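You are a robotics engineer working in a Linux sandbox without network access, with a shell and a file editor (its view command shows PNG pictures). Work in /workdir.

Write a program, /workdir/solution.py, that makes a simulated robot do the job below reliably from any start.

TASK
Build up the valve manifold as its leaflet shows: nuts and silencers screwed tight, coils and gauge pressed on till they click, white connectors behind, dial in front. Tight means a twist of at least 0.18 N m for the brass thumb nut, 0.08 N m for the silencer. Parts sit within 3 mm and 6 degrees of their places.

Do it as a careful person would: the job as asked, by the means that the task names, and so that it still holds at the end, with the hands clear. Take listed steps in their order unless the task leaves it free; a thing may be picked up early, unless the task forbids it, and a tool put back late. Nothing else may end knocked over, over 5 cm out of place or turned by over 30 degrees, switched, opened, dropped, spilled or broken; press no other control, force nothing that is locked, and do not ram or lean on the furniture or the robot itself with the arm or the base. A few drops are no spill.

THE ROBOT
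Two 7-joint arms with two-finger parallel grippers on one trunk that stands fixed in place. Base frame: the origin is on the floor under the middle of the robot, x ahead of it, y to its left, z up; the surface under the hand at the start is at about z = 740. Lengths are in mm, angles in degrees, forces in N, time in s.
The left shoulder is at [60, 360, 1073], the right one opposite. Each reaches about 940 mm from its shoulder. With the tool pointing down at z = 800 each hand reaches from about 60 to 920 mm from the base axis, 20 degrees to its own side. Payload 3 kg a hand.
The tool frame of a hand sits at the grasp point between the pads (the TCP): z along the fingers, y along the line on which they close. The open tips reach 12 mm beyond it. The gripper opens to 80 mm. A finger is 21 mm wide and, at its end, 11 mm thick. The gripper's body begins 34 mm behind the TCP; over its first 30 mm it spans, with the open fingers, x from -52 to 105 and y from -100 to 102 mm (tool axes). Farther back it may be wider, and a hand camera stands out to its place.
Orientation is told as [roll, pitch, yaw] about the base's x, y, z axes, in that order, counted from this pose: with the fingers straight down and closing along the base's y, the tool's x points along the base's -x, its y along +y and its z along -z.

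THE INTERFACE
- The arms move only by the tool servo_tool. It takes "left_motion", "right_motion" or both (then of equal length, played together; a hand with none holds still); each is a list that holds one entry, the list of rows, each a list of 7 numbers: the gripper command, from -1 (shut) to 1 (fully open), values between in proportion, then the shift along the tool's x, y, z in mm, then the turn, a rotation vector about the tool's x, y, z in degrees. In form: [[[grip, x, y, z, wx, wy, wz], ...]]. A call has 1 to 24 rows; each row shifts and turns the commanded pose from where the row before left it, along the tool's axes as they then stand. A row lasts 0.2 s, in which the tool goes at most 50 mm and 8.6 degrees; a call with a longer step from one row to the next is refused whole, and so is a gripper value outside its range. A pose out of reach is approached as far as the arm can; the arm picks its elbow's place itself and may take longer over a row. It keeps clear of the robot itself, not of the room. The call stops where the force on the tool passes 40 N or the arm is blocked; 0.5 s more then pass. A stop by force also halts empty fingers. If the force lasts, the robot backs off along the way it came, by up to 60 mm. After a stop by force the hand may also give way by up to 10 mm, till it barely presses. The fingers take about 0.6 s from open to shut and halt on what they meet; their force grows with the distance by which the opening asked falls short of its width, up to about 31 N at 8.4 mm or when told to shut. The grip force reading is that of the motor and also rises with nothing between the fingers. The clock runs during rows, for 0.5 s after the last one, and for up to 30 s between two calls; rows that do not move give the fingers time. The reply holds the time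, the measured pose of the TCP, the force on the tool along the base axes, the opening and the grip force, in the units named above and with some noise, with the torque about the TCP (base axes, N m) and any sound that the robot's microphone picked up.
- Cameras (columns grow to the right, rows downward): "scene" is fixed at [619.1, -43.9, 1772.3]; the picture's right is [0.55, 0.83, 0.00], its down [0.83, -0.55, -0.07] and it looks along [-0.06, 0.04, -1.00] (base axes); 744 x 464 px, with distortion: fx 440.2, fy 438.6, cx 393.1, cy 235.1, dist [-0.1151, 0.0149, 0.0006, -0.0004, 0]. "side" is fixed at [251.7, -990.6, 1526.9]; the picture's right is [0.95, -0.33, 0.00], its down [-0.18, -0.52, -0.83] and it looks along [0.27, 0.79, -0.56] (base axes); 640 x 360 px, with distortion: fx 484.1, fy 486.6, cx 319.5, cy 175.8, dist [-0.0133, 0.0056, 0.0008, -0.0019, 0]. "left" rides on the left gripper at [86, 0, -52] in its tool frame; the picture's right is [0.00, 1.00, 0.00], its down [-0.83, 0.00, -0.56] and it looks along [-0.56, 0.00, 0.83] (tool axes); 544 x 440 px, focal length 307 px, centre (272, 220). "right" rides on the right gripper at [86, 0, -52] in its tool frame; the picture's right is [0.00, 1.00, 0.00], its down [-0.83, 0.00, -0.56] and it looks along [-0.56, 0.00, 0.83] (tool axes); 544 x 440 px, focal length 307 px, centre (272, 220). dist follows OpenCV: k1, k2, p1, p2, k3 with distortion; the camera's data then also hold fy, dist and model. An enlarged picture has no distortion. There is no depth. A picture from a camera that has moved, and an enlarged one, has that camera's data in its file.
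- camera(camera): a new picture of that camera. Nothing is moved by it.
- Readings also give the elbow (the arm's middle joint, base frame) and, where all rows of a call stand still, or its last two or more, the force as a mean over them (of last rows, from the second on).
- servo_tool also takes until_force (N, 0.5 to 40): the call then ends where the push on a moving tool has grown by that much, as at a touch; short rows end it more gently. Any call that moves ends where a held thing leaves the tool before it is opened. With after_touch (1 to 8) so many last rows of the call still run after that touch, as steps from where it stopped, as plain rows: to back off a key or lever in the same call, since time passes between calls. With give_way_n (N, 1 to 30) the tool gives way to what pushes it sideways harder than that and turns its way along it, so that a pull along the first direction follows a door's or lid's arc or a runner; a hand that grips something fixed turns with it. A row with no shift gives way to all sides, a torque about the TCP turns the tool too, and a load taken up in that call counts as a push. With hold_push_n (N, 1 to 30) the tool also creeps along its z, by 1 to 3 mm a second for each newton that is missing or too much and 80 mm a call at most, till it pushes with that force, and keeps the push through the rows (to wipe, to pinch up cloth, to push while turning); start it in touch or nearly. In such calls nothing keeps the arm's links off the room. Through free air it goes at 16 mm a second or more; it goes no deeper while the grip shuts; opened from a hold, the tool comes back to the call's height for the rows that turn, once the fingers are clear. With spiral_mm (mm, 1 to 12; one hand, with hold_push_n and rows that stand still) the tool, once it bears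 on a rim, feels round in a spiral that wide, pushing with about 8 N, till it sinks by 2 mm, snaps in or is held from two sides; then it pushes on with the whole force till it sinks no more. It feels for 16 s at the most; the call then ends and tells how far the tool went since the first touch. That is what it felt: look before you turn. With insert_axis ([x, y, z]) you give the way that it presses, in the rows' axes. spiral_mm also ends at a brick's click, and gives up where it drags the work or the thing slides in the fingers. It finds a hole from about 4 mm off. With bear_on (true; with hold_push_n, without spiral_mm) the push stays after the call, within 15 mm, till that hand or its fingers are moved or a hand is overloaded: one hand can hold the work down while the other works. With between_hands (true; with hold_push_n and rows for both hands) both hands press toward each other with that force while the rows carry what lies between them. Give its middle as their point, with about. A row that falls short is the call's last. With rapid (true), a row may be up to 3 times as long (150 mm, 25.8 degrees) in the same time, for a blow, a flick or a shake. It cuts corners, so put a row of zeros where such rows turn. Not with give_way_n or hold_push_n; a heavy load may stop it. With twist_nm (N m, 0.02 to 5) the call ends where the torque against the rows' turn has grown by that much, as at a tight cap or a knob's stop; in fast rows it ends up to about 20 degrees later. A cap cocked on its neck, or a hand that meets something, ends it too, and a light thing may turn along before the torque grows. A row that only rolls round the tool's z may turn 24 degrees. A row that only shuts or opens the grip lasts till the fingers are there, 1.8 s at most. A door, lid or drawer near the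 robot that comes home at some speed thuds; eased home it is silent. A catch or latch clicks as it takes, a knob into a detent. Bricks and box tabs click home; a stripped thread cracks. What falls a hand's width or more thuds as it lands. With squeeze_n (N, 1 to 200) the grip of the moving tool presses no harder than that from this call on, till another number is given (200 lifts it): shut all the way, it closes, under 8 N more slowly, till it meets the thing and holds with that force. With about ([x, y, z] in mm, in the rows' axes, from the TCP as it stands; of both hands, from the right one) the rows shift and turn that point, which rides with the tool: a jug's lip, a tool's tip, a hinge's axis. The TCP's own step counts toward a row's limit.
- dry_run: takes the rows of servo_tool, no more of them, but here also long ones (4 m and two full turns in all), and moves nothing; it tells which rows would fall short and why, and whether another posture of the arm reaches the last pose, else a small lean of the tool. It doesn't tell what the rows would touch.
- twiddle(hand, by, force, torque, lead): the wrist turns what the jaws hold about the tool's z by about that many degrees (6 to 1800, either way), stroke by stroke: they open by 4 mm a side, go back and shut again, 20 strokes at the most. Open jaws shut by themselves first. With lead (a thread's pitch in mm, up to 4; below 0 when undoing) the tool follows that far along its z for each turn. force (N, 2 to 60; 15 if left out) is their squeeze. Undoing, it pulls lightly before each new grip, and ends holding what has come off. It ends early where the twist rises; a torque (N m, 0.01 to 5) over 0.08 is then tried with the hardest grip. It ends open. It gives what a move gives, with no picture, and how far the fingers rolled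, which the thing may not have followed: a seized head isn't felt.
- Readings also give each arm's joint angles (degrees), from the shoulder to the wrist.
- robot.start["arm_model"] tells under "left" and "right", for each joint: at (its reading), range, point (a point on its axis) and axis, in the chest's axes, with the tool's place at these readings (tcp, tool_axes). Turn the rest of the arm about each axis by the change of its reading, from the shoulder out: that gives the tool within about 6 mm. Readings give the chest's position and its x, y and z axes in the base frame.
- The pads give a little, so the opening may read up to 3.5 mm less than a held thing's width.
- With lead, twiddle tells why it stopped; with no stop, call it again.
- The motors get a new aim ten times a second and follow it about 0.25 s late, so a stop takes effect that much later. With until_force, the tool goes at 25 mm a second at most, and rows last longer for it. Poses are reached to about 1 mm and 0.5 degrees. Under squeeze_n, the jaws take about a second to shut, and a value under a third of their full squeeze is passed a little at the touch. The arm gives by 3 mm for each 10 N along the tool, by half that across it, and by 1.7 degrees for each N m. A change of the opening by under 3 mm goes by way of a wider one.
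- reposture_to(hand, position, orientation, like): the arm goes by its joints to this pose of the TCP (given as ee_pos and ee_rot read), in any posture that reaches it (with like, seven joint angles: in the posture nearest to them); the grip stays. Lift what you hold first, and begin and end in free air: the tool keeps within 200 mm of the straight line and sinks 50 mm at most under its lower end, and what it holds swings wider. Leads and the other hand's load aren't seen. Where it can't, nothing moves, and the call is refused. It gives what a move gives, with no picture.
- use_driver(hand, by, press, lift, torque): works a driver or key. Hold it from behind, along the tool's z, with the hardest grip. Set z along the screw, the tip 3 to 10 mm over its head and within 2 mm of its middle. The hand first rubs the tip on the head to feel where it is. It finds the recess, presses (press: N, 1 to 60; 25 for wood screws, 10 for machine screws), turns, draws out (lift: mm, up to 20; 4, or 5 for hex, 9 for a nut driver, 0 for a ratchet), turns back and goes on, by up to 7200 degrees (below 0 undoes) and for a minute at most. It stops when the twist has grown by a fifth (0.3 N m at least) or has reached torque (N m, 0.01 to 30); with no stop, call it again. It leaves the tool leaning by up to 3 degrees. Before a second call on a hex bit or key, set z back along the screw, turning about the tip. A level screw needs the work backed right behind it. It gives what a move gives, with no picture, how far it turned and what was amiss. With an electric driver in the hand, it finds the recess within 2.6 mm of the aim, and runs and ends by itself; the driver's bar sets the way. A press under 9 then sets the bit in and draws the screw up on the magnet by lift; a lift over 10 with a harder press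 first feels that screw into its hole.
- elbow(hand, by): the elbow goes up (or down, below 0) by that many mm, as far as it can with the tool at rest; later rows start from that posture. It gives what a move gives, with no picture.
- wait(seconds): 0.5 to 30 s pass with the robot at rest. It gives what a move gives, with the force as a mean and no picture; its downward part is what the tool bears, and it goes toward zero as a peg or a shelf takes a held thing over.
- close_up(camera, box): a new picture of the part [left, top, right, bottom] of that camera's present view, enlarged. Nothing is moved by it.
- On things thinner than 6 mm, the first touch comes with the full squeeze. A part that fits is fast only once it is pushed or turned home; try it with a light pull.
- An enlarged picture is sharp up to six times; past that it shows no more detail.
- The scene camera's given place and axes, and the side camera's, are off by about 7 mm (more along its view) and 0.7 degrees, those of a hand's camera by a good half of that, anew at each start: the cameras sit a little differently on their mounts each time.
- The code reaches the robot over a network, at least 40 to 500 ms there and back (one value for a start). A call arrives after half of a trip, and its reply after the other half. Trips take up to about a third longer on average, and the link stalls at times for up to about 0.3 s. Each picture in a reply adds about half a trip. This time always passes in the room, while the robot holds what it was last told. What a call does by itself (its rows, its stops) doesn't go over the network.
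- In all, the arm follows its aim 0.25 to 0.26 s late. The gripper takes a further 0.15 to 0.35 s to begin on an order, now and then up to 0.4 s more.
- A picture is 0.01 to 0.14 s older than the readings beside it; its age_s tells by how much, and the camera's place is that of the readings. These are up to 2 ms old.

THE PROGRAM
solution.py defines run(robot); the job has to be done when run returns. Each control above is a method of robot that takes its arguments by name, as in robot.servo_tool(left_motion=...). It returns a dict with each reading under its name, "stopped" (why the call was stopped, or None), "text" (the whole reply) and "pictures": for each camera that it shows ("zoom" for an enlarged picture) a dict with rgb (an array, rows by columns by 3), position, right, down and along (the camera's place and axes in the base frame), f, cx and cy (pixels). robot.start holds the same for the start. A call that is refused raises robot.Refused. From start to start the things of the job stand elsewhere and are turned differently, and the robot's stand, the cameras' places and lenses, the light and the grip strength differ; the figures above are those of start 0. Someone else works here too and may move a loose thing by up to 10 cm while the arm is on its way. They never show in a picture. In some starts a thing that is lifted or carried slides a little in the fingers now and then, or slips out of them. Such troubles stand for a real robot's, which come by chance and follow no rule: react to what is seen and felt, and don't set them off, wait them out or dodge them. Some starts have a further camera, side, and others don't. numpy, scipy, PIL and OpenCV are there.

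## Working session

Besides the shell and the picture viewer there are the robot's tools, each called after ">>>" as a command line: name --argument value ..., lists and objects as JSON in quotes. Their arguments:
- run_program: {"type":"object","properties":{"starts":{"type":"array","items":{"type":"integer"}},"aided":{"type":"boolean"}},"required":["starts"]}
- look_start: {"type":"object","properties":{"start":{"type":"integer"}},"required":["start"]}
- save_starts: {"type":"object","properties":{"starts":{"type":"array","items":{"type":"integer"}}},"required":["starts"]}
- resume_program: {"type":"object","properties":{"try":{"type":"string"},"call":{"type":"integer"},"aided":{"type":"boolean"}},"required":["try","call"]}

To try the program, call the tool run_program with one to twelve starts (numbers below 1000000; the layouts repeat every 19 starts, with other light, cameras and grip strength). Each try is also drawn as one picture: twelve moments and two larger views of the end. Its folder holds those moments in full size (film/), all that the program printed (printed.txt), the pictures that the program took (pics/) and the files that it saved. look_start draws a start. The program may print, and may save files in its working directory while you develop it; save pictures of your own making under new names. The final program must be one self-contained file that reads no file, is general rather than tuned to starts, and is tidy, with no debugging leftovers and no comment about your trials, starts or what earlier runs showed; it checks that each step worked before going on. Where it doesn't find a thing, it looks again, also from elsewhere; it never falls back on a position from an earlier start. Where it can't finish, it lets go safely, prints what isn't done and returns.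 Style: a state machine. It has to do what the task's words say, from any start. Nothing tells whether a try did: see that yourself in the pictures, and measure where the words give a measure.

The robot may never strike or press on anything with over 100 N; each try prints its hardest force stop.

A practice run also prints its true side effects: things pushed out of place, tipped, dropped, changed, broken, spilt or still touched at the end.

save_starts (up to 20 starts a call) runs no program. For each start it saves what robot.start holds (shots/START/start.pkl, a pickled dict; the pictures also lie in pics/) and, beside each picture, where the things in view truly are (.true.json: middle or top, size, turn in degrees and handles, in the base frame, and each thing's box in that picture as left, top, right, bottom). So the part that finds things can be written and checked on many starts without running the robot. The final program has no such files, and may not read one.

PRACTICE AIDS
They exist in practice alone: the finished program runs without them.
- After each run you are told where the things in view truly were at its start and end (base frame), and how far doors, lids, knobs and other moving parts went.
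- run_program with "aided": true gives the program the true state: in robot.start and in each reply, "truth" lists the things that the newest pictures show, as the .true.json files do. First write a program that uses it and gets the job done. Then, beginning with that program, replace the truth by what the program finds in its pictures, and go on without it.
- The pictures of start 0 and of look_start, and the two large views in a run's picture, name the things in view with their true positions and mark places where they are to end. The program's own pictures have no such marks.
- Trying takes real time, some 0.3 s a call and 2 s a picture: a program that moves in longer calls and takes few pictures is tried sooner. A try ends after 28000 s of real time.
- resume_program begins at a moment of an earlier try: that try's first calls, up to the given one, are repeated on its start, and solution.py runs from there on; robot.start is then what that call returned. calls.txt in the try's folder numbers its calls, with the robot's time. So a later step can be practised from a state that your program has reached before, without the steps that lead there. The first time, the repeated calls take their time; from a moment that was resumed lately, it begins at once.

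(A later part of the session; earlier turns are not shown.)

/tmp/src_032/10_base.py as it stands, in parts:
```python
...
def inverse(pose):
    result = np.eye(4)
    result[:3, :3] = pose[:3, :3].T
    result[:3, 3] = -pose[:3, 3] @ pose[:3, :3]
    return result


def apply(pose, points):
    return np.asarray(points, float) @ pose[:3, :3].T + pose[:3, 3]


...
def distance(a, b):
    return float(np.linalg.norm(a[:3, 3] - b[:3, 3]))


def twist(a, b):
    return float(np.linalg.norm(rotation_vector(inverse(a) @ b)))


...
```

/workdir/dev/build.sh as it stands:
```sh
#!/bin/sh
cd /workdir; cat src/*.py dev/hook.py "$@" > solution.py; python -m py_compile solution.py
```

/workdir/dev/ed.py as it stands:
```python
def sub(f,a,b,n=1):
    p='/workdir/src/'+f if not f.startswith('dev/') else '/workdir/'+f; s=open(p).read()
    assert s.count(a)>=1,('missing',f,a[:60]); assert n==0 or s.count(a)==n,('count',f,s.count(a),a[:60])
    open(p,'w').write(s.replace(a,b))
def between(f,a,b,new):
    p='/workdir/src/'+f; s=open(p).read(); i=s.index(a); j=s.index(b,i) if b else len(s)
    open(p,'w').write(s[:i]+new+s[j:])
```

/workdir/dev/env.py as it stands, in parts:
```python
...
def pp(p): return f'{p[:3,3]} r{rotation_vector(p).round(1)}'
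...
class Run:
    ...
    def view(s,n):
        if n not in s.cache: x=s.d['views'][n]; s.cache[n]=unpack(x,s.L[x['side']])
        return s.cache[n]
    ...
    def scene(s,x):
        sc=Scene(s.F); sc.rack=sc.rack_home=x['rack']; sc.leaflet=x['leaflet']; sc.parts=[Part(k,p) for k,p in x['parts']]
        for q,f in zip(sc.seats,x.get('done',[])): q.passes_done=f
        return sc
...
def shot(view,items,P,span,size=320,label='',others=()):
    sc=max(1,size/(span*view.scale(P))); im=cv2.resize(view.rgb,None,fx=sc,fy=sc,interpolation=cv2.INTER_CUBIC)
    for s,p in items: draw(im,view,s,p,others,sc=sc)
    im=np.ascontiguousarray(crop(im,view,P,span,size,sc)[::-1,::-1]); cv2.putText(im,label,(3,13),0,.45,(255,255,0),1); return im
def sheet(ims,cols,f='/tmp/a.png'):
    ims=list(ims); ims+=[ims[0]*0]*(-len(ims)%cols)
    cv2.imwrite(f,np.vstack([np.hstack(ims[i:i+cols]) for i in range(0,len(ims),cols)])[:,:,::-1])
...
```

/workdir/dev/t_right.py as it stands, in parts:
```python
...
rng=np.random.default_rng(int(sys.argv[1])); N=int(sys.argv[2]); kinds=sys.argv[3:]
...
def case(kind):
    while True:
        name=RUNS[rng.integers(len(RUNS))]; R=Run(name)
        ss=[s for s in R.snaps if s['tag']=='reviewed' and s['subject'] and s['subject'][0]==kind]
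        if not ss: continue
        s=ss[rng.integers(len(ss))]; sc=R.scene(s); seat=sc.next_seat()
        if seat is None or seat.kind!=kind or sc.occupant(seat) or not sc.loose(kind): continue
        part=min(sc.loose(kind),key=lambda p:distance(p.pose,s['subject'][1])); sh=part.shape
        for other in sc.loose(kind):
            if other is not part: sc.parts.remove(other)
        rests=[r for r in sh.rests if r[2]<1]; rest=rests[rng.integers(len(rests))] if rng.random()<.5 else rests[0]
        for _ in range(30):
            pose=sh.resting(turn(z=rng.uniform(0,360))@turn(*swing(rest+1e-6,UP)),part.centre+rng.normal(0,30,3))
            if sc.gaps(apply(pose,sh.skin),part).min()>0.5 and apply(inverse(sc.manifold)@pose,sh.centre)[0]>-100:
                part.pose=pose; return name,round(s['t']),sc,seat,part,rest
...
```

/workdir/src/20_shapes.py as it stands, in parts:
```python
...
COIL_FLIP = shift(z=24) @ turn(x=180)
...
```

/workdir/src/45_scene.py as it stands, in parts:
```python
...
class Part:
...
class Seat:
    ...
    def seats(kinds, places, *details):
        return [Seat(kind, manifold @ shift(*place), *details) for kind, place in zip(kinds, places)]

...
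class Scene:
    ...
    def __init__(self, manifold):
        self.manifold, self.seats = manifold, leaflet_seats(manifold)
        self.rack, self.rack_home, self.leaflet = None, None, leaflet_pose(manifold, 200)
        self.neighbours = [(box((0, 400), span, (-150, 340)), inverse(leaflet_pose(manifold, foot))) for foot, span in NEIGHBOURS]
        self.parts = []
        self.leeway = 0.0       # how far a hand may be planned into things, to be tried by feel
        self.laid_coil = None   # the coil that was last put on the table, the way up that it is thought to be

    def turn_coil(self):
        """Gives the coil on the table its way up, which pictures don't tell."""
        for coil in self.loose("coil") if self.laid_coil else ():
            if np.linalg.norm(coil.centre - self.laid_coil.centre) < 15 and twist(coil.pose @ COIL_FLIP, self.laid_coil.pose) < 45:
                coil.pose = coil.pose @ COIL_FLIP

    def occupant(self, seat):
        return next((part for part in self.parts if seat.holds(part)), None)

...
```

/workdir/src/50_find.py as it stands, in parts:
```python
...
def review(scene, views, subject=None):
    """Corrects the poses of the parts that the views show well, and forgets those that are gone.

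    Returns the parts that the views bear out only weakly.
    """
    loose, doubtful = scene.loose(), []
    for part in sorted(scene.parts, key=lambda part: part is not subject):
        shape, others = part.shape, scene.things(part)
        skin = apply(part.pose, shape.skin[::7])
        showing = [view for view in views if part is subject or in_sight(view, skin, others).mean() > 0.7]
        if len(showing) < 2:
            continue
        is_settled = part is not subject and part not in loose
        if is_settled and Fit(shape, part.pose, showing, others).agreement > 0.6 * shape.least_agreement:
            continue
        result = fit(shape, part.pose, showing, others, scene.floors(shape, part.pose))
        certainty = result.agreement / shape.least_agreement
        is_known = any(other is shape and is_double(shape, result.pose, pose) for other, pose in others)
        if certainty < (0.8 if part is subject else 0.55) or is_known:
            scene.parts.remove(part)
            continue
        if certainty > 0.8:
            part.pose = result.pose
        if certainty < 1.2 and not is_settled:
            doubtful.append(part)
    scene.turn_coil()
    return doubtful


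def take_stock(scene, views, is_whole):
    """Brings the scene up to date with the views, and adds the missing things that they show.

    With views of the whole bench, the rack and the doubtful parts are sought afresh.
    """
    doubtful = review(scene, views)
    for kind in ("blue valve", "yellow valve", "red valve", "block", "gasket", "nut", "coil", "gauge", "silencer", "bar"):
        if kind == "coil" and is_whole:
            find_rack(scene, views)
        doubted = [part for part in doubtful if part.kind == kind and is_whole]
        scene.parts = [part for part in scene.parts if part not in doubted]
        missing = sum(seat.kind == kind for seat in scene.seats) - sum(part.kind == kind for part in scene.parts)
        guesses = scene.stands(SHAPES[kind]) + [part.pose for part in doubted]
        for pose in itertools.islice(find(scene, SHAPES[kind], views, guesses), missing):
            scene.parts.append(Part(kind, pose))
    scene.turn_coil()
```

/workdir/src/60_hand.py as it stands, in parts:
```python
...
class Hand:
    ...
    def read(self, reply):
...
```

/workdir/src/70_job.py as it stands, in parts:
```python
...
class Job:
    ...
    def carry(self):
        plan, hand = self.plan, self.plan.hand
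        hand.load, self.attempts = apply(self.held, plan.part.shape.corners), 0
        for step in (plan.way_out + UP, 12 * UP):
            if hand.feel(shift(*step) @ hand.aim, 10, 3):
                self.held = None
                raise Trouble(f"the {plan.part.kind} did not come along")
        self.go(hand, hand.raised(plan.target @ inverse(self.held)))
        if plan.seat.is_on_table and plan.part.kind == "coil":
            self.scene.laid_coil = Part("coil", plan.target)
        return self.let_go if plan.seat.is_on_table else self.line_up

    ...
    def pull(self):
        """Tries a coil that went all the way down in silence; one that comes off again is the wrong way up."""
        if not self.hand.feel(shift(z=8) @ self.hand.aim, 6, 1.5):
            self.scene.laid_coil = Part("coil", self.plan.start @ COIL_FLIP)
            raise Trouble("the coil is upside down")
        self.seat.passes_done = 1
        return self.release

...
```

```bash
cd /workdir; export OMP_NUM_THREADS=1; cat > /tmp/e2.py <<'E'
exec(open('/workdir/dev/ed.py').read())
between('45_scene.py',"        self.laid_coil = None","    def occupant",'''        self.laid_coils = []    # how the last coil was put on the table

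    def oriented(self, kind, pose, *earlier):
        """A pose that pictures have shown. They don't tell a coil's way up: that is taken to be as before, or upright."""
        if kind != "coil":
            return pose
        options = pose, pose @ COIL_FLIP
        alike = (option for known in (*earlier, *self.laid_coils) for option in options
                 if distance(known, option) < 20 and twist(known, option) < 45)
        return next(alike, max(options, key=lambda option: option[2, 2]))

''')
sub('50_find.py',"""    scene.turn_coil()
    return doubtful""","""    return doubtful""")
sub('50_find.py',"""            scene.parts.append(Part(kind, pose))
    scene.turn_coil()
""","""            scene.parts.append(Part(kind, scene.oriented(kind, pose)))
""")
sub('50_find.py',"            part.pose = result.pose\n","            part.pose = scene.oriented(part.kind, result.pose, part.pose)\n")
sub('70_job.py','self.scene.laid_coil = Part("coil", plan.target)','self.scene.laid_coils = [plan.target]')
sub('70_job.py','self.scene.laid_coil = Part("coil", self.plan.start @ COIL_FLIP)','self.scene.laid_coils = [self.plan.start @ COIL_FLIP]')
E
python /tmp/e2.py; cat > /tmp/t_inv.py <<'E'
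import sys; sys.argv=['x',sys.argv[1],'6','coil']
src=open('/workdir/dev/t_right.py').read().replace("rest=rests[rng.integers(len(rests))] if rng.random()<.5 else rests[0]","rest=rests[-1] if rng.random()<.6 else rests[rng.integers(len(rests))]")
exec(src)
E
(python /tmp/t_inv.py 1 & python /tmp/t_inv.py 2 > /tmp/o2; wait; cat /tmp/o2)
```

```text
0 coil [0. 1. 0.] [  80. -103.] : w24 c1.6 0/0 >[0.0, 1.0, 0.0] (38s) | w30 c7.2 38/32 >[0.0, 0.0, 1.0] (12s) | w22 c0.9 0/0 >SEAT (1s)
1 coil [ 0.  0. -1.] [  -9. -237.] : w22 c10.0 23/54 >[-1.0, 0.0, 0.0] (72s) | w24 c1.3 0/0 >[-1.0, 0.0, 0.0] (41s) | w22 c8.5 23/48 >[0.0, 0.0, 1.0] (21s) | w30 c2.3 0/0 >SEAT (1s)
2 coil [ 0.  0. -1.] [  96. -165.] : w30 c2.1 0/0 >[0.0, 0.0, -1.0] (76s) | w30 c1.8 15/15 >[0.0, 0.0, -1.0] (76s) | w22 c12.8 52/24 >[-1.0, 0.0, 0.0] (40s) | w22 c14.6 52/38 >SEAT (18s)
3 coil [0. 1. 0.] [  54. -163.] : w30 c4.3 8/8 >[0.0, 1.0, 0.0] (49s) | w30 c5.5 38/32 >[0.0, 0.0, 1.0] (16s) | w30 c1.9 0/0 >SEAT (2s)
4 coil [-1.  0.  0.] [  95. -199.] : w22 c5.3 22/48 >[0.0, 0.0, 1.0] (11s) | w22 c0.3 0/0 >SEAT (0s)
5 coil [-1.  0.  0.] [  86. -158.] : w22 c0.2 0/0 >[-1.0, 0.0, 0.0] (33s) | w22 c4.8 30/40 >[0.0, 0.0, 1.0] (12s) | w22 c0.2 0/0 >SEAT (0s)
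0 coil [ 0. -1.  0.] [ 146. -201.] : w30 c10.7 22/48 >[0.0, 0.0, 1.0] (15s) | w22 c0.8 15/15 >SEAT (1s)
1 coil [ 0.  0. -1.] [  22. -249.] : w30 c8.8 30/40 >[0.0, -1.0, 0.0] (35s) | w30 c5.5 37/33 >[0.0, 0.0, 1.0] (10s) | w22 c0.1 0/0 >SEAT (0s)
2 coil [-1.  0.  0.] [ 110. -101.] : w22 c1.0 7/7 >[-1.0, 0.0, 0.0] (36s) | w22 c8.4 22/48 >[0.0, 0.0, 1.0] (19s) | w30 c2.2 0/0 >SEAT (1s)
3 coil [1. 0. 0.] [  53. -182.] : w22 c9.1 37/32 >[0.0, 0.0, 1.0] (19s) | w30 c1.8 7/7 >SEAT (2s)
4 coil [ 0.  0. -1.] [  50. -230.] : w22 c9.2 30/46 >[-1.0, 0.0, 0.0] (67s) | w24 c1.4 8/7 >[-1.0, 0.0, 0.0] (35s) | w22 c14.1 52/38 >SEAT (12s)
5 coil [0. 1. 0.] [ -83. -192.] : w24 c6.0 45/25 >[1.0, 0.0, 0.0] (41s) | w22 c9.5 30/40 >[0.0, 0.0, 1.0] (18s) | w30 c2.4 15/15 >SEAT (1s)
```

```bash
cd /workdir; dev/build.sh; cp -r src /tmp/src_033; wc -l solution.py
```

```text
2473 solution.py
```

>>> run_program --starts '[59,63,67,68,72,73]'

```text
start 59: the program ran to its end; ended at 2140 s after 1009 calls; force stops 0; side effects: none; picture: runs/033_start59/film.png
truly, at the start (base frame, mm): valve gasket middle [669.0, -9.0, 741.0], turned -153.0 degrees; valve gasket middle [553.0, 36.0, 741.0], turned 8.0 degrees; valve gasket middle [693.0, 144.0, 746.0], turned 50.0 degrees; valve gasket middle [543.0, -144.0, 741.0], turned 10.0 degrees; blue valve middle [775.0, -282.0, 761.0], turned -2.0 degrees; yellow valve middle [783.0, -210.0, 761.0], turned 111.0 degrees; red valve middle [781.0, -156.0, 761.0], turned -89.0 degrees; blanking block middle [766.0, -351.0, 752.0], turned 62.0 degrees; clamp bar middle [719.0, 113.0, 744.0], turned 89.0 degrees; solenoid coil middle [677.0, -77.0, 752.0], turned -106.0 degrees; solenoid coil middle [688.0, -182.0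, 752.0], turned -84.0 degrees; solenoid coil middle [721.0, -263.0, 752.0], turned 141.0 degrees; brass thumb nut middle [627.0, 242.0, 747.0], turned 83.0 degrees; silencer middle [780.0, -45.0, 773.0], turned 0.0 degrees; brass thumb nut middle [549.0, -233.0, 747.0], turned -6.0 degrees; silencer middle [780.0, -97.0, 773.0], turned 0.0 degrees
truly, at the end (base frame, mm): valve gasket middle [609.0, -52.0, 773.0], turned 90.0 degrees; valve gasket middle [611.0, 20.0, 773.0], turned -90.0 degrees; valve gasket middle [611.0, -15.0, 773.0], turned -90.0 degrees; valve gasket middle [609.0, 57.0, 773.0], turned 90.0 degrees; blue valve middle [610.0, 56.0, 796.0], turned -90.0 degrees; yellow valve middle [609.0, 19.0, 796.0], turned -90.0 degrees; red valve middle [611.0, -52.0, 796.0], turned -90.0 degrees; blanking block middle [609.0, -15.0, 786.0], turned 90.0 degrees; clamp bar middle [595.0, 2.0, 802.0], turned 90.0 degrees; solenoid coil middle [628.0, 56.0, 811.0], turned -90.0 degrees; solenoid coil middle [629.0, -52.0, 810.0], turned -90.0 degrees; solenoid coil middle [627.0, 19.0, 811.0], turned -90.0 degrees; brass thumb nut middle [594.0, 88.0, 814.0], turned 113.0 degrees; silencer middle [622.0, -168.0, 785.0], turned 37.0 degrees; brass thumb nut middle [594.0, -84.0, 813.0], turned -107.0 degrees; silencer middle [622.0, -122.0, 785.0], turned 73.0 degrees
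1415 carry: the right hand did not get to [624.  55. 863.]
the manifold is built up

start 63: the program ran to its end; ended at 2475 s after 1091 calls; force stops 2, the hardest at 40 N; side effects: none; picture: runs/033_start63/film.png
truly, at the start (base frame, mm): valve gasket middle [729.0, 62.0, 748.0], turned -134.0 degrees; valve gasket middle [740.0, 184.0, 741.0], turned 71.0 degrees; valve gasket middle [589.0, -62.0, 741.0], turned 132.0 degrees; valve gasket middle [742.0, -107.0, 741.0], turned -166.0 degrees; blue valve middle [828.0, -318.0, 761.0], turned -89.0 degrees; yellow valve middle [831.0, -265.0, 761.0], turned -92.0 degrees; red valve middle [835.0, -206.0, 761.0], turned -90.0 degrees; blanking block middle [626.0, 229.0, 752.0], turned -83.0 degrees; clamp bar middle [746.0, 49.0, 744.0], turned 99.0 degrees; solenoid coil middle [756.0, -190.0, 752.0], turned -70.0 degrees; solenoid coil middle [747.0, -239.0, 752.0], turned 48.0 degrees; solenoid coil middle [737.0, -328.0, 752.0], turned -108.0 degrees; brass thumb nut middle [660.0, 177.0, 747.0], turned 27.0 degrees; silencer middle [830.0, -95.0, 773.0], turned 0.0 degrees; brass thumb nut middle [632.0, -305.0, 747.0], turned -172.0 degrees; silencer middle [830.0, -147.0, 773.0], turned 0.0 degrees
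truly, at the end (base frame, mm): valve gasket middle [661.0, -102.0, 773.0], turned -90.0 degrees; valve gasket middle [661.0, 5.0, 773.0], turned 90.0 degrees; valve gasket middle [661.0, -66.0, 773.0], turned 89.0 degrees; valve gasket middle [661.0, -29.0, 773.0], turned 90.0 degrees; blue valve middle [660.0, 6.0, 796.0], turned -90.0 degrees; yellow valve middle [661.0, -30.0, 796.0], turned -90.0 degrees; red valve middle [660.0, -102.0, 796.0], turned -89.0 degrees; blanking block middle [660.0, -66.0, 786.0], turned -91.0 degrees; clamp bar middle [644.0, -48.0, 802.0], turned 90.0 degrees; solenoid coil middle [678.0, 6.0, 811.0], turned -90.0 degrees; solenoid coil middle [679.0, -30.0, 811.0], turned -90.0 degrees; solenoid coil middle [678.0, -102.0, 810.0], turned -90.0 degrees; brass thumb nut middle [644.0, 38.0, 814.0], turned 20.0 degrees; silencer middle [672.0, -172.0, 785.0], turned 48.0 degrees; brass thumb nut middle [644.0, -134.0, 813.0], turned 124.0 degrees; silencer middle [672.0, -218.0, 785.0], turned 13.0 degrees
658 grasp: the fingers met something on their way down
the manifold is built up

start 67: the program ran to its end; ended at 2548 s after 1218 calls; force stops 0; side effects: none; picture: runs/033_start67/film.png
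truly, at the start (base frame, mm): valve gasket middle [682.0, 236.0, 749.0], turned 91.0 degrees; valve gasket middle [684.0, 301.0, 749.0], turned -39.0 degrees; valve gasket middle [790.0, 204.0, 750.0], turned 59.0 degrees; valve gasket middle [714.0, 69.0, 741.0], turned -17.0 degrees; blue valve middle [793.0, -220.0, 761.0], turned -90.0 degrees; yellow valve middle [766.0, -146.0, 761.0], turned -89.0 degrees; red valve middle [795.0, -106.0, 761.0], turned -91.0 degrees; blanking block middle [565.0, 287.0, 752.0], turned 156.0 degrees; clamp bar middle [677.0, 238.0, 744.0], turned 93.0 degrees; solenoid coil middle [684.0, -95.0, 752.0], turned -69.0 degrees; solenoid coil middle [695.0, -143.0, 752.0], turned -82.0 degrees; solenoid coil middle [708.0, -197.0, 752.0], turned 135.0 degrees; brass thumb nut middle [617.0, 269.0, 747.0], turned -2.0 degrees; silencer middle [788.0, 8.0, 773.0], turned 3.0 degrees; brass thumb nut middle [646.0, -219.0, 747.0], turned 18.0 degrees; silencer middle [791.0, -44.0, 773.0], turned 3.0 degrees
truly, at the end (base frame, mm): valve gasket middle [610.0, 105.0, 773.0], turned 90.0 degrees; valve gasket middle [610.0, 34.0, 773.0], turned -90.0 degrees; valve gasket middle [611.0, -1.0, 773.0], turned -90.0 degrees; valve gasket middle [611.0, 70.0, 773.0], turned -90.0 degrees; blue valve middle [610.0, 106.0, 796.0], turned -90.0 degrees; yellow valve middle [610.0, 70.0, 796.0], turned -90.0 degrees; red valve middle [610.0, -2.0, 796.0], turned -90.0 degrees; blanking block middle [610.0, 35.0, 786.0], turned 90.0 degrees; clamp bar middle [595.0, 51.0, 802.0], turned 90.0 degrees; solenoid coil middle [628.0, -2.0, 810.0], turned -90.0 degrees; solenoid coil middle [628.0, 106.0, 811.0], turned -90.0 degrees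; solenoid coil middle [628.0, 70.0, 811.0], turned -90.0 degrees; brass thumb nut middle [594.0, -34.0, 813.0], turned -173.0 degrees; silencer middle [622.0, -118.0, 785.0], turned 6.0 degrees; brass thumb nut middle [594.0, 138.0, 814.0], turned 147.0 degrees; silencer middle [622.0, -72.0, 785.0], turned 78.0 degrees
655 grasp: the fingers met something on their way down
the manifold is built up

start 68: the program ran to its end; ended at 2124 s after 972 calls; force stops 0; side effects: none; picture: runs/033_start68/film.png
truly, at the start (base frame, mm): valve gasket middle [607.0, 339.0, 741.0], turned 154.0 degrees; valve gasket middle [740.0, 176.0, 749.0], turned 84.0 degrees; valve gasket middle [760.0, 151.0, 748.0], turned 103.0 degrees; valve gasket middle [680.0, 316.0, 741.0], turned 136.0 degrees; blue valve middle [840.0, -203.0, 761.0], turned -79.0 degrees; yellow valve middle [817.0, -141.0, 761.0], turned -91.0 degrees; red valve middle [733.0, -53.0, 761.0], turned -98.0 degrees; blanking block middle [754.0, 7.0, 752.0], turned 22.0 degrees; clamp bar middle [746.0, 160.0, 744.0], turned -90.0 degrees; solenoid coil middle [771.0, -97.0, 752.0], turned -88.0 degrees; solenoid coil middle [846.0, -97.0, 752.0], turned -73.0 degrees; solenoid coil middle [718.0, -117.0, 752.0], turned -104.0 degrees; brass thumb nut middle [696.0, 231.0, 747.0], turned 18.0 degrees; silencer middle [843.0, 30.0, 773.0], turned 1.0 degrees; brass thumb nut middle [618.0, -188.0, 747.0], turned 13.0 degrees; silencer middle [844.0, -22.0, 773.0], turned 1.0 degrees
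truly, at the end (base frame, mm): valve gasket middle [661.0, -2.0, 773.0], turned -90.0 degrees; valve gasket middle [661.0, 35.0, 773.0], turned 90.0 degrees; valve gasket middle [660.0, 71.0, 773.0], turned -90.0 degrees; valve gasket middle [659.0, 105.0, 773.0], turned 90.0 degrees; blue valve middle [661.0, 106.0, 796.0], turned -90.0 degrees; yellow valve middle [661.0, 71.0, 796.0], turned -90.0 degrees; red valve middle [661.0, -1.0, 796.0], turned -90.0 degrees; blanking block middle [660.0, 35.0, 786.0], turned -90.0 degrees; clamp bar middle [644.0, 52.0, 802.0], turned 91.0 degrees; solenoid coil middle [679.0, 106.0, 811.0], turned -90.0 degrees; solenoid coil middle [679.0, -2.0, 810.0], turned -90.0 degrees; solenoid coil middle [679.0, 71.0, 811.0], turned -90.0 degrees; brass thumb nut middle [644.0, 138.0, 814.0], turned 113.0 degrees; silencer middle [672.0, -118.0, 785.0], turned -28.0 degrees; brass thumb nut middle [644.0, -34.0, 813.0], turned -136.0 degrees; silencer middle [672.0, -72.0, 785.0], turned 37.0 degrees
the manifold is built up

start 72: the program ran to its end; ended at 2179 s after 1051 calls; force stops 0; side effects: none; picture: runs/033_start72/film.png
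truly, at the start (base frame, mm): valve gasket middle [797.0, 106.0, 749.0], turned 5.0 degrees; valve gasket middle [613.0, 79.0, 741.0], turned 89.0 degrees; valve gasket middle [772.0, 159.0, 741.0], turned 48.0 degrees; valve gasket middle [677.0, 178.0, 741.0], turned -26.0 degrees; blue valve middle [842.0, -364.0, 761.0], turned -97.0 degrees; yellow valve middle [826.0, -312.0, 761.0], turned -105.0 degrees; red valve middle [731.0, -143.0, 761.0], turned -96.0 degrees; blanking block middle [591.0, -52.0, 752.0], turned 40.0 degrees; clamp bar middle [747.0, -7.0, 744.0], turned -84.0 degrees; solenoid coil middle [744.0, -231.0, 752.0], turned 140.0 degrees; solenoid coil middle [688.0, -334.0, 752.0], turned -72.0 degrees; solenoid coil middle [688.0, -388.0, 752.0], turned -87.0 degrees; brass thumb nut middle [611.0, 146.0, 747.0], turned -7.0 degrees; silencer middle [829.0, -143.0, 773.0], turned 1.0 degrees; brass thumb nut middle [621.0, -367.0, 747.0], turned 130.0 degrees; silencer middle [830.0, -195.0, 773.0], turned 1.0 degrees
truly, at the end (base frame, mm): valve gasket middle [660.0, -152.0, 773.0], turned 90.0 degrees; valve gasket middle [660.0, -80.0, 773.0], turned 91.0 degrees; valve gasket middle [660.0, -45.0, 773.0], turned 90.0 degrees; valve gasket middle [660.0, -117.0, 773.0], turned 90.0 degrees; blue valve middle [659.0, -44.0, 796.0], turned -90.0 degrees; yellow valve middle [660.0, -80.0, 796.0], turned -90.0 degrees; red valve middle [660.0, -152.0, 796.0], turned -90.0 degrees; blanking block middle [660.0, -115.0, 786.0], turned 90.0 degrees; clamp bar middle [644.0, -98.0, 802.0], turned -89.0 degrees; solenoid coil middle [678.0, -152.0, 810.0], turned -90.0 degrees; solenoid coil middle [677.0, -44.0, 811.0], turned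 -90.0 degrees; solenoid coil middle [678.0, -80.0, 811.0], turned -90.0 degrees; brass thumb nut middle [644.0, -184.0, 813.0], turned -168.0 degrees; silencer middle [672.0, -268.0, 785.0], turned 15.0 degrees; brass thumb nut middle [644.0, -12.0, 814.0], turned 152.0 degrees; silencer middle [672.0, -222.0, 785.0], turned -68.0 degrees
462 line_up: the gasket can't be lined up
953 carry: the part slipped out of the fingers
1054 grasp: the fingers met something on their way down
1655 grasp: the fingers missed the coil
the manifold is built up

start 73: the program ran to its end; ended at 2566 s after 1075 calls; force stops 0; side effects: none; picture: runs/033_start73/film.png
truly, at the start (base frame, mm): valve gasket middle [697.0, 243.0, 741.0], turned 87.0 degrees; valve gasket middle [559.0, 97.0, 748.0], turned -16.0 degrees; valve gasket middle [578.0, 280.0, 741.0], turned 88.0 degrees; valve gasket middle [703.0, -80.0, 741.0], turned 100.0 degrees; blue valve middle [798.0, -267.0, 761.0], turned 34.0 degrees; yellow valve middle [797.0, -205.0, 761.0], turned -82.0 degrees; red valve middle [789.0, -161.0, 761.0], turned -86.0 degrees; blanking block middle [670.0, -7.0, 752.0], turned -148.0 degrees; clamp bar middle [544.0, -15.0, 744.0], turned 94.0 degrees; solenoid coil middle [677.0, -162.0, 752.0], turned -95.0 degrees; solenoid coil middle [677.0, -202.0, 752.0], turned -94.0 degrees; solenoid coil middle [725.0, -221.0, 752.0], turned -81.0 degrees; brass thumb nut middle [618.0, 230.0, 747.0], turned 29.0 degrees; silencer middle [780.0, -45.0, 773.0], turned 0.0 degrees; brass thumb nut middle [623.0, -255.0, 747.0], turned -142.0 degrees; silencer middle [780.0, -97.0, 773.0], turned 0.0 degrees
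truly, at the end (base frame, mm): valve gasket middle [610.0, 56.0, 773.0], turned 90.0 degrees; valve gasket middle [610.0, -51.0, 773.0], turned -90.0 degrees; valve gasket middle [610.0, 21.0, 773.0], turned -90.0 degrees; valve gasket middle [609.0, -16.0, 773.0], turned 89.0 degrees; blue valve middle [610.0, 56.0, 796.0], turned -90.0 degrees; yellow valve middle [611.0, 21.0, 796.0], turned -90.0 degrees; red valve middle [609.0, -51.0, 796.0], turned -90.0 degrees; blanking block middle [611.0, -16.0, 786.0], turned 89.0 degrees; clamp bar middle [595.0, 2.0, 802.0], turned 90.0 degrees; solenoid coil middle [627.0, -51.0, 810.0], turned -90.0 degrees; solenoid coil middle [629.0, 20.0, 811.0], turned -90.0 degrees; solenoid coil middle [628.0, 56.0, 811.0], turned -90.0 degrees; brass thumb nut middle [594.0, 88.0, 814.0], turned 14.0 degrees; silencer middle [622.0, -122.0, 785.0], turned 45.0 degrees; brass thumb nut middle [594.0, -84.0, 813.0], turned 161.0 degrees; silencer middle [622.0, -168.0, 785.0], turned 35.0 degrees
882 grasp: the fingers did not get round the block
the manifold is built up
```

```bash
cd /workdir; cat dev/scr.py; export OMP_NUM_THREADS=1; for r in runs/033_*; do echo == $r; grep -h "TROUBLE\|END\|GONE\|ASIDE\|SLIDE\| press$\| pull$" $r/log.txt | cut -c1-150; grep -c "at .*heard: snap" $r/log.txt; done; ls runs/033_start59 runs/033_start59/film
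```

```text
import sys,re
# compact screwing log
for run in sys.argv[1:]:
    out=[];small=[]
    def flush():
        global small
        if small: out.append('{'+' '.join(small if len(small)<7 else small[:2]+['..',small[len(small)//2],'..']+small[-3:])+'}'); small=[]
    for l in open(f'/workdir/runs/{run}/log.txt'):
        m=re.search(r'roll ([\d.]+) (\w+) yaw ([-\d.]+) T ([-\d.]+)',l)
        if m:
            a,st,y,T=float(m[1]),m[2]=='True',float(m[3]),m[4]
            if a<2.5:
                if a>1: small.append(T)
                continue
            flush(); out.append(f'{a:.0f}' if not st else f'STOP{y0-y:.0f}({T})'); continue
        m=re.search(r'span (\w+) \[ *([-\d.]+)',l)
        if m: flush(); y0=float(m[2]); out.append('\n  '+l.split()[0]+' '+m[1]); continue
        m=re.search(r'torque ([-\d.]+)',l)
        if m: small.append('m'+m[1]); continue
        m=re.search(r'SUBJ (nut|silencer) \[(.*?)\]',l)
        if m and out: flush(); out.append('=> '+m[1]+' '+' '.join(m[2].split())); continue
        if 'TROUBLE' in l or 'slacken' in l or 'PROBE' in l: flush(); out.append(' '.join(l.split()[1:])[:300])
    flush(); print(run,' '.join(out))
== runs/033_start59
1415.1 TROUBLE carry the right hand did not get to [624.  55. 863.]
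2140.3 END real 2267
4
== runs/033_start63
 295.9    SLIDE gasket right [-71.19 -13.88 -17.79] r[  0. 180.  -0.] way [ 0. 35.  0.] cpu 14.6
 321.0    SLIDE gasket right [-71.05 -13.52 -17.77] r[  0. 180.  -0.] way [ 0. 35.  0.] cpu 4.1
 358.9    SLIDE gasket right [-71.32  -9.36 -17.84] r[  0. 180.  -0.] way [-7.76 28.98  0.  ] cpu 14.6
 389.2    SLIDE gasket right [-71.3  -9.4 -17.8] r[  0. 180.  -0.] way [-7.76 28.98  0.  ] cpu 4.1
 424.3    SLIDE gasket right [-72.01  -7.66 -17.85] r[  0. 180.  -0.] way [-7.76 28.98  0.  ] cpu 14.4
 454.5    SLIDE gasket right [-71.73  -7.61 -17.89] r[  0. 180.  -0.] way [-7.76 28.98  0.  ] cpu 4.7
 492.1    SLIDE gasket right [-73.3   -0.92 -17.84] r[  0. 180.  -0.] way [-6.47 24.15  0.  ] cpu 14.8
 517.3    SLIDE gasket right [-73.25  -0.81 -17.71] r[  0. 180.  -0.] way [-6.47 24.15  0.  ] cpu 4.2
 658.5 TROUBLE grasp the fingers met something on their way down
 675.5    SLIDE gasket left [ 68.65 109.82 -10.73] r[173.9  46.5  -0. ] way [ -0. -45.   0.] cpu 7.3
 700.3    SLIDE gasket left [ 60.13 100.04  -8.02] r[  -0.  -171.    12.7] way [ -0. -45.   0.] cpu 5.1
 746.8     also gasket GONE [ 68.78  65.05 -24.97] r[  7.9 -13.2 -44.6] d [0. 0. 0.] 0.0 a 0.11 v [64, 65, 66]
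2475.4 END real 2529
4
== runs/033_start67
 654.7 TROUBLE grasp the fingers met something on their way down
 680.8     also block GONE [-45.62 234.99 -31.57] r[-0.5 -0.5 66.3] d [0. 0. 0.] 0.0 a 0.02 v [56, 57, 58]
2547.5 END real 2632
4
== runs/033_start68
2123.8 END real 2194
4
== runs/033_start72
 461.8 TROUBLE line_up the gasket can't be lined up
 953.4 TROUBLE carry the part slipped out of the fingers
1054.3 TROUBLE grasp the fingers met something on their way down
1654.8 TROUBLE grasp the fingers missed the coil
1674.2     also coil GONE [  86.21 -130.41  -32.19] r[  -0.     0.9 -129.7] d [0. 0. 0.] 0.0 a 0.01 v [115, 116, 117]
2179.4 END real 2301
4
== runs/033_start73
 368.0    SLIDE gasket left [-58.19  77.81  -8.21] r[ 43.8 163.6  -8.9] way [-22.5   38.97   0.  ] cpu 13.5
 400.3    SLIDE gasket left [-58.57  77.22  -6.88] r[ 43.8 163.6  -8.9] way [-22.5   38.97   0.  ] cpu 3.4
 438.7     also gasket GONE [-73.99 133.59 -23.83] r[ 1.7  3.  74.3] d [0. 0. 0.] 0.0 a 0.01 v [41, 42, 43]
 438.7    SLIDE gasket left [-53.28  99.12 -10.63] r[180.   0.  -0.] way [-22.5   38.97   0.  ] cpu 11.8
 478.9    SLIDE gasket left [-53.04  98.9  -10.5 ] r[180.   0.  -0.] way [-22.5   38.97   0.  ] cpu 3.4
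 515.1     also gasket GONE [-75.38 137.66 -24.49] r[  -2.4    0.8 -108.9] d [0. 0. 0.] 0.0 a 0.02 v [46, 47, 48]
 596.3    4 blue valve right cost 7.4 w 56 66 G [ 0.    2.49 21.31] r[119.3 119.3 -15.7] lean 15 15 ASIDE [ -53.82 -246.    -32.24] r[ 0. -0.  0.] out
 640.5    4 blue valve right cost 7.4 w 56 66 G [ 0.    2.49 21.31] r[119.3 119.3 -15.7] lean 15 15 ASIDE [ -53.82 -246.    -32.24] r[ 0. -0.  0.] out
 882.5 TROUBLE grasp the fingers did not get round the block
 899.6    6 block left cost 12.2 w 56 66 G [ 0.   11.05 31.14] r[110.4 110.4 -29.6] lean 30 22 ASIDE [ 82.   218.   -32.24] r[ 0.  0. 90.] out  cpu 37
 937.8    6 block left cost 12.2 w 56 66 G [ 0.   11.05 31.14] r[110.4 110.4 -29.6] lean 30 22 ASIDE [ 82.   218.   -32.24] r[ 0.  0. 90.] out  cpu 4.
1141.9    SLIDE bar left [-60.77   4.41 -10.37] r[ -0. 168.   0.] way [-7.76 28.98  0.  ] cpu 41.6
1189.2    SLIDE bar left [-62.91  18.59 -10.33] r[ -0. 168.   0.] way [-7.76 28.98  0.  ] cpu 5.4
1225.2    SLIDE bar left [-63.13  20.29 -10.36] r[ -0. 168.   0.] way [-11.65  43.47   0.  ] cpu 40.1
1261.7    SLIDE bar left [-63.36  20.28 -10.3 ] r[ -0. 168.   0.] way [-11.65  43.47   0.  ] cpu 5.9
2565.8 END real 2602
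4
runs/033_start59:
calls.txt
data.pkl
film
film.png
log.txt
pics
printed.txt
solution.py

runs/033_start59/film:
00_0s.png
01_65s.png
02_134s.png
03_241s.png
04_339s.png
05_537s.png
06_739s.png
07_1074s.png
08_1255s.png
09_1563s.png
10_1829s.png
11_2140s.png
```

View /workdir/runs/033_start72/film.png

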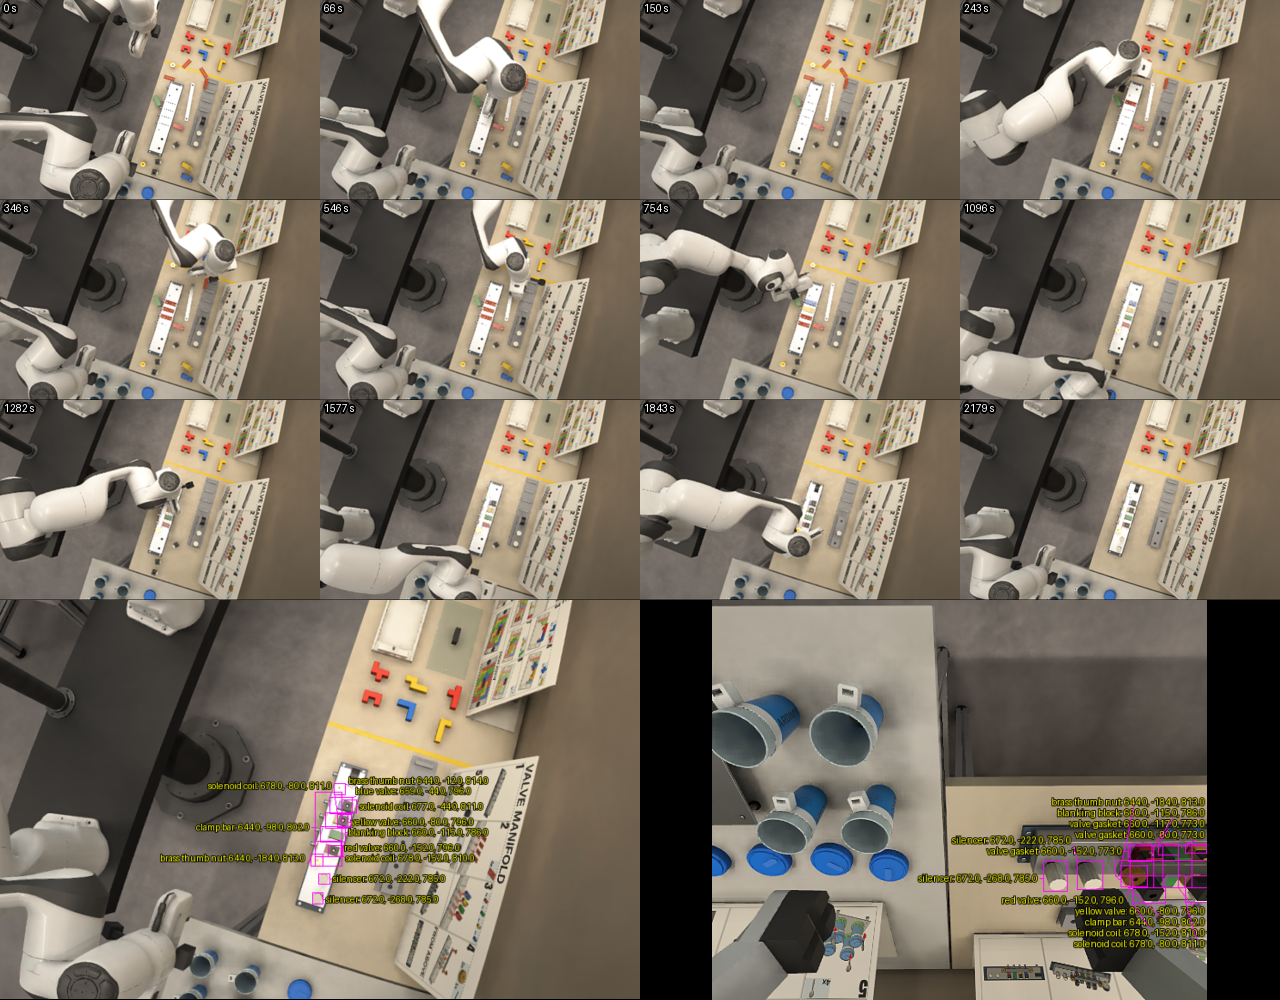

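```bash
cd /workdir; export OMP_NUM_THREADS=1; python dev/scr.py $(ls runs | grep ^033_) | cut -c1-230; cat > dev/fin.py <<'E'
exec(open('/workdir/dev/env.py').read())
# the last pictures of each run, and the gauge as fitted
ims=[]
for name in sys.argv[1:]:
    R=Run(name); n=len(R.d['views']); sc=R.scene(R.snaps[-1]); g=[p for p in sc.parts if p.kind=='gauge']
    print(name,[pp(inverse(sc.seats[14].pose)@p.pose) for p in g])
    ims+=[shot(R.view(k),[],apply(R.F,(0,y,25)),190,380,f'{name} {k}') for k,y in((n-6,100),(n-5,100),(n-2,-130),(n-1,-130))]
sheet(ims,4)
E
python dev/fin.py $(ls runs | grep ^033_)
```

```text
033_start59 
  979.8 right 280 280 280 280 280 280 129 
  1086.0 left 280 280 280 280 280 280 280 280 STOP79(-0.06) slacken 100 
  1233.2 right 280 STOP174(-0.03) {m-0.008} 3 9 9 9 3 9 9 9 3 3 3 3 3 3 3 3 3 3 3 3 3 3 3 
  1326.8 left STOP15(-0.03) {m-0.012} 3 3 3 3 3 3 3 3 3 3 3 TROUBLE carry the right hand did not get to [624. 55. 863.] 
  1837.5 right 100 100 100 100 100 100 100 100 100 100 STOP73(-0.07) {m0.002 0.1 .. 0.07 .. 0.19 0.18 0.17} 
  2040.3 right 280 280 280 STOP238(-0.11) {m0.005 0.14 0.07 0.19 0.28 0.27}
033_start63 TROUBLE grasp the fingers met something on their way down 
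  1352.3 right 280 280 280 280 280 280 65 
  1462.5 left 280 280 280 280 280 280 280 280 STOP23(0.1) slacken 100 
  1607.9 right 280 STOP210(0.04) {m0.002} 3 9 9 9 9 9 9 9 3 3 3 3 3 3 3 3 3 3 3 3 9 9 3 3 3 3 3 3 3 3 9 9 3 3 3 3 3 3 9 9 3 3 3 9 9 3 3 3 3 3 3 9 9 3 3 3 3 3 9 STOP12(0.07) {m0.012} 3 9 3 
  1746.5 left STOP17(0.14) {m-0.025} 3 3 3 3 9 3 3 3 3 3 3 3 3 3 9 9 3 3 3 3 3 3 9 3 3 3 3 3 3 3 9 3 3 3 3 3 3 3 3 3 9 3 3 
  2172.0 right 110 110 110 110 110 110 110 110 110 STOP78(0.08) {m0.017 0.12 .. 0.12 .. 0.12 0.25 0.24} 
  2365.1 right 280 280 280 STOP229(0.0) {m0.002 0.14 .. 0.12 .. 0.19 0.21 0.2}
033_start67 TROUBLE grasp the fingers met something on their way down 
  1076.6 right 280 280 280 280 280 280 97 
  1205.0 left 280 280 280 280 280 280 280 280 STOP47(0.04) slacken 100 
  1371.2 right 280 STOP130(0.04) {m0.002} 3 9 9 9 9 9 9 9 3 9 9 3 3 3 3 3 3 3 3 3 3 3 3 3 9 9 9 3 3 3 9 9 9 3 3 3 3 3 3 9 3 3 3 3 3 3 3 3 9 3 3 3 3 3 3 3 9 9 3 STOP2(0.11) {m0.008} 3 3 3 3 3 3 3 3 9 9 3 3 3 3 3 9 9 3 3 9 9 3 3 3 3
  1653.8 left STOP13(0.11) {m0.01} 3 9 3 3 3 3 3 3 3 3 3 9 9 3 3 9 9 9 3 3 3 9 9 3 3 3 3 3 3 9 9 3 3 3 3 3 9 9 3 3 3 3 3 3 9 3 3 3 3 3 3 3 9 9 3 3 3 3 3 9 9 3 3 STOP1(0.1) {m0.002} 3 3 3 3 3 9 9 3 3 3 3 3 9 9 3 3 3 3 3 9 9 3 3 3 3
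  2210.5 right 110 110 110 110 110 110 110 110 110 STOP79(0.03) {m0.01 0.09 .. 0.14 .. 0.18 0.22 0.25} 
  2425.5 right 280 280 280 STOP230(0.05) {m0.018 0.06} 4 4 {0.07 0.13 .. 0.1 .. 0.26 0.23 0.25}
033_start68 
  1003.1 right 280 280 280 280 280 280 48 
  1119.8 left 280 280 280 280 280 280 280 280 STOP58(0.06) slacken 100 
  1271.5 right 280 STOP185(0.0) {m0.012} 3 9 9 9 9 9 9 9 9 9 9 3 3 3 3 3 3 3 3 3 3 3 3 3 
  1367.5 left STOP6(0.1) {m-0.005} 3 3 3 3 3 3 3 3 3 3 3 3 3 
  1788.4 right 110 110 110 110 110 110 110 110 110 STOP82(-0.09) {m-0.01 0.09 .. 0.13 .. 0.14 0.13 0.26} 
  2004.5 right 280 280 280 STOP235(-0.11) {m0.02 0.1 .. 0.15 .. 0.16 0.26 0.25}
033_start72 TROUBLE line_up the gasket can't be lined up TROUBLE carry the part slipped out of the fingers TROUBLE grasp the fingers met something on their way down 
  1156.3 right 280 280 280 280 280 280 108 
  1256.4 right 280 280 280 280 280 280 280 280 STOP63(-0.04) slacken 100 
  1382.8 right 280 STOP156(-0.02) {m-0.005} 3 9 9 9 9 9 9 9 3 9 3 9 9 3 3 3 3 3 3 3 3 
  1460.0 right STOP4(0.05) {m-0.002} 3 3 3 3 3 3 3 3 3 3 3 3 3 3 9 3 TROUBLE grasp the fingers missed the coil 
  1883.8 right 100 100 100 100 100 100 100 100 100 100 STOP67(-0.04) {m0.002 0.1 0.1 0.12 0.04} 4 {0.15 0.14 .. 0.18 .. 0.1 0.15 0.19} 
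  2079.2 right 280 280 280 STOP233(-0.05) {m-0.01 0.02} 4 {0.09 0.07 .. 0.14 .. 0.09 0.18 0.2}
033_start73 TROUBLE grasp the fingers did not get round the block 
  1523.1 right 280 280 280 280 280 280 91 
  1628.5 left 280 280 280 280 280 280 280 280 STOP52(-0.02) slacken 100 
  1772.1 right 280 STOP157(0.01) {m0.015} 3 9 9 9 9 9 9 9 3 3 9 9 3 3 3 3 3 3 3 3 3 3 3 3 3 3 3 
  1862.7 left STOP16(0.02) {m0.008} 3 3 9 9 3 3 3 3 3 3 3 
  2247.8 right 100 100 100 100 100 100 100 100 100 100 STOP68(0.01) {m0.015 0.05} 4 {0.11 0.07 .. 0.14 .. 0.2 0.21 0.26} 
  2457.3 right 280 280 280 STOP234(-0.01) {m-0.015 0.13 .. 0.09 .. 0.11 0.11 0.29}
033_start59 ['[0.47 0.05 0.1 ] r[ 0.   0.  -0.2]']
033_start63 ['[-0.7   0.1   0.98] r[ 0.2  0.  -0. ]']
033_start67 ['[-0.44  0.41  1.09] r[0.5 0.4 0.5]']
033_start68 ['[-0.1   0.26  1.02] r[ 0.5  0.2 -1.1]']
033_start72 ['[ 0.47 -0.05  0.1 ] r[ 0.   0.  -0.6]']
033_start73 ['[-0.28  0.06  0.99] r[ 0.7 -0.1 -0.1]']
```

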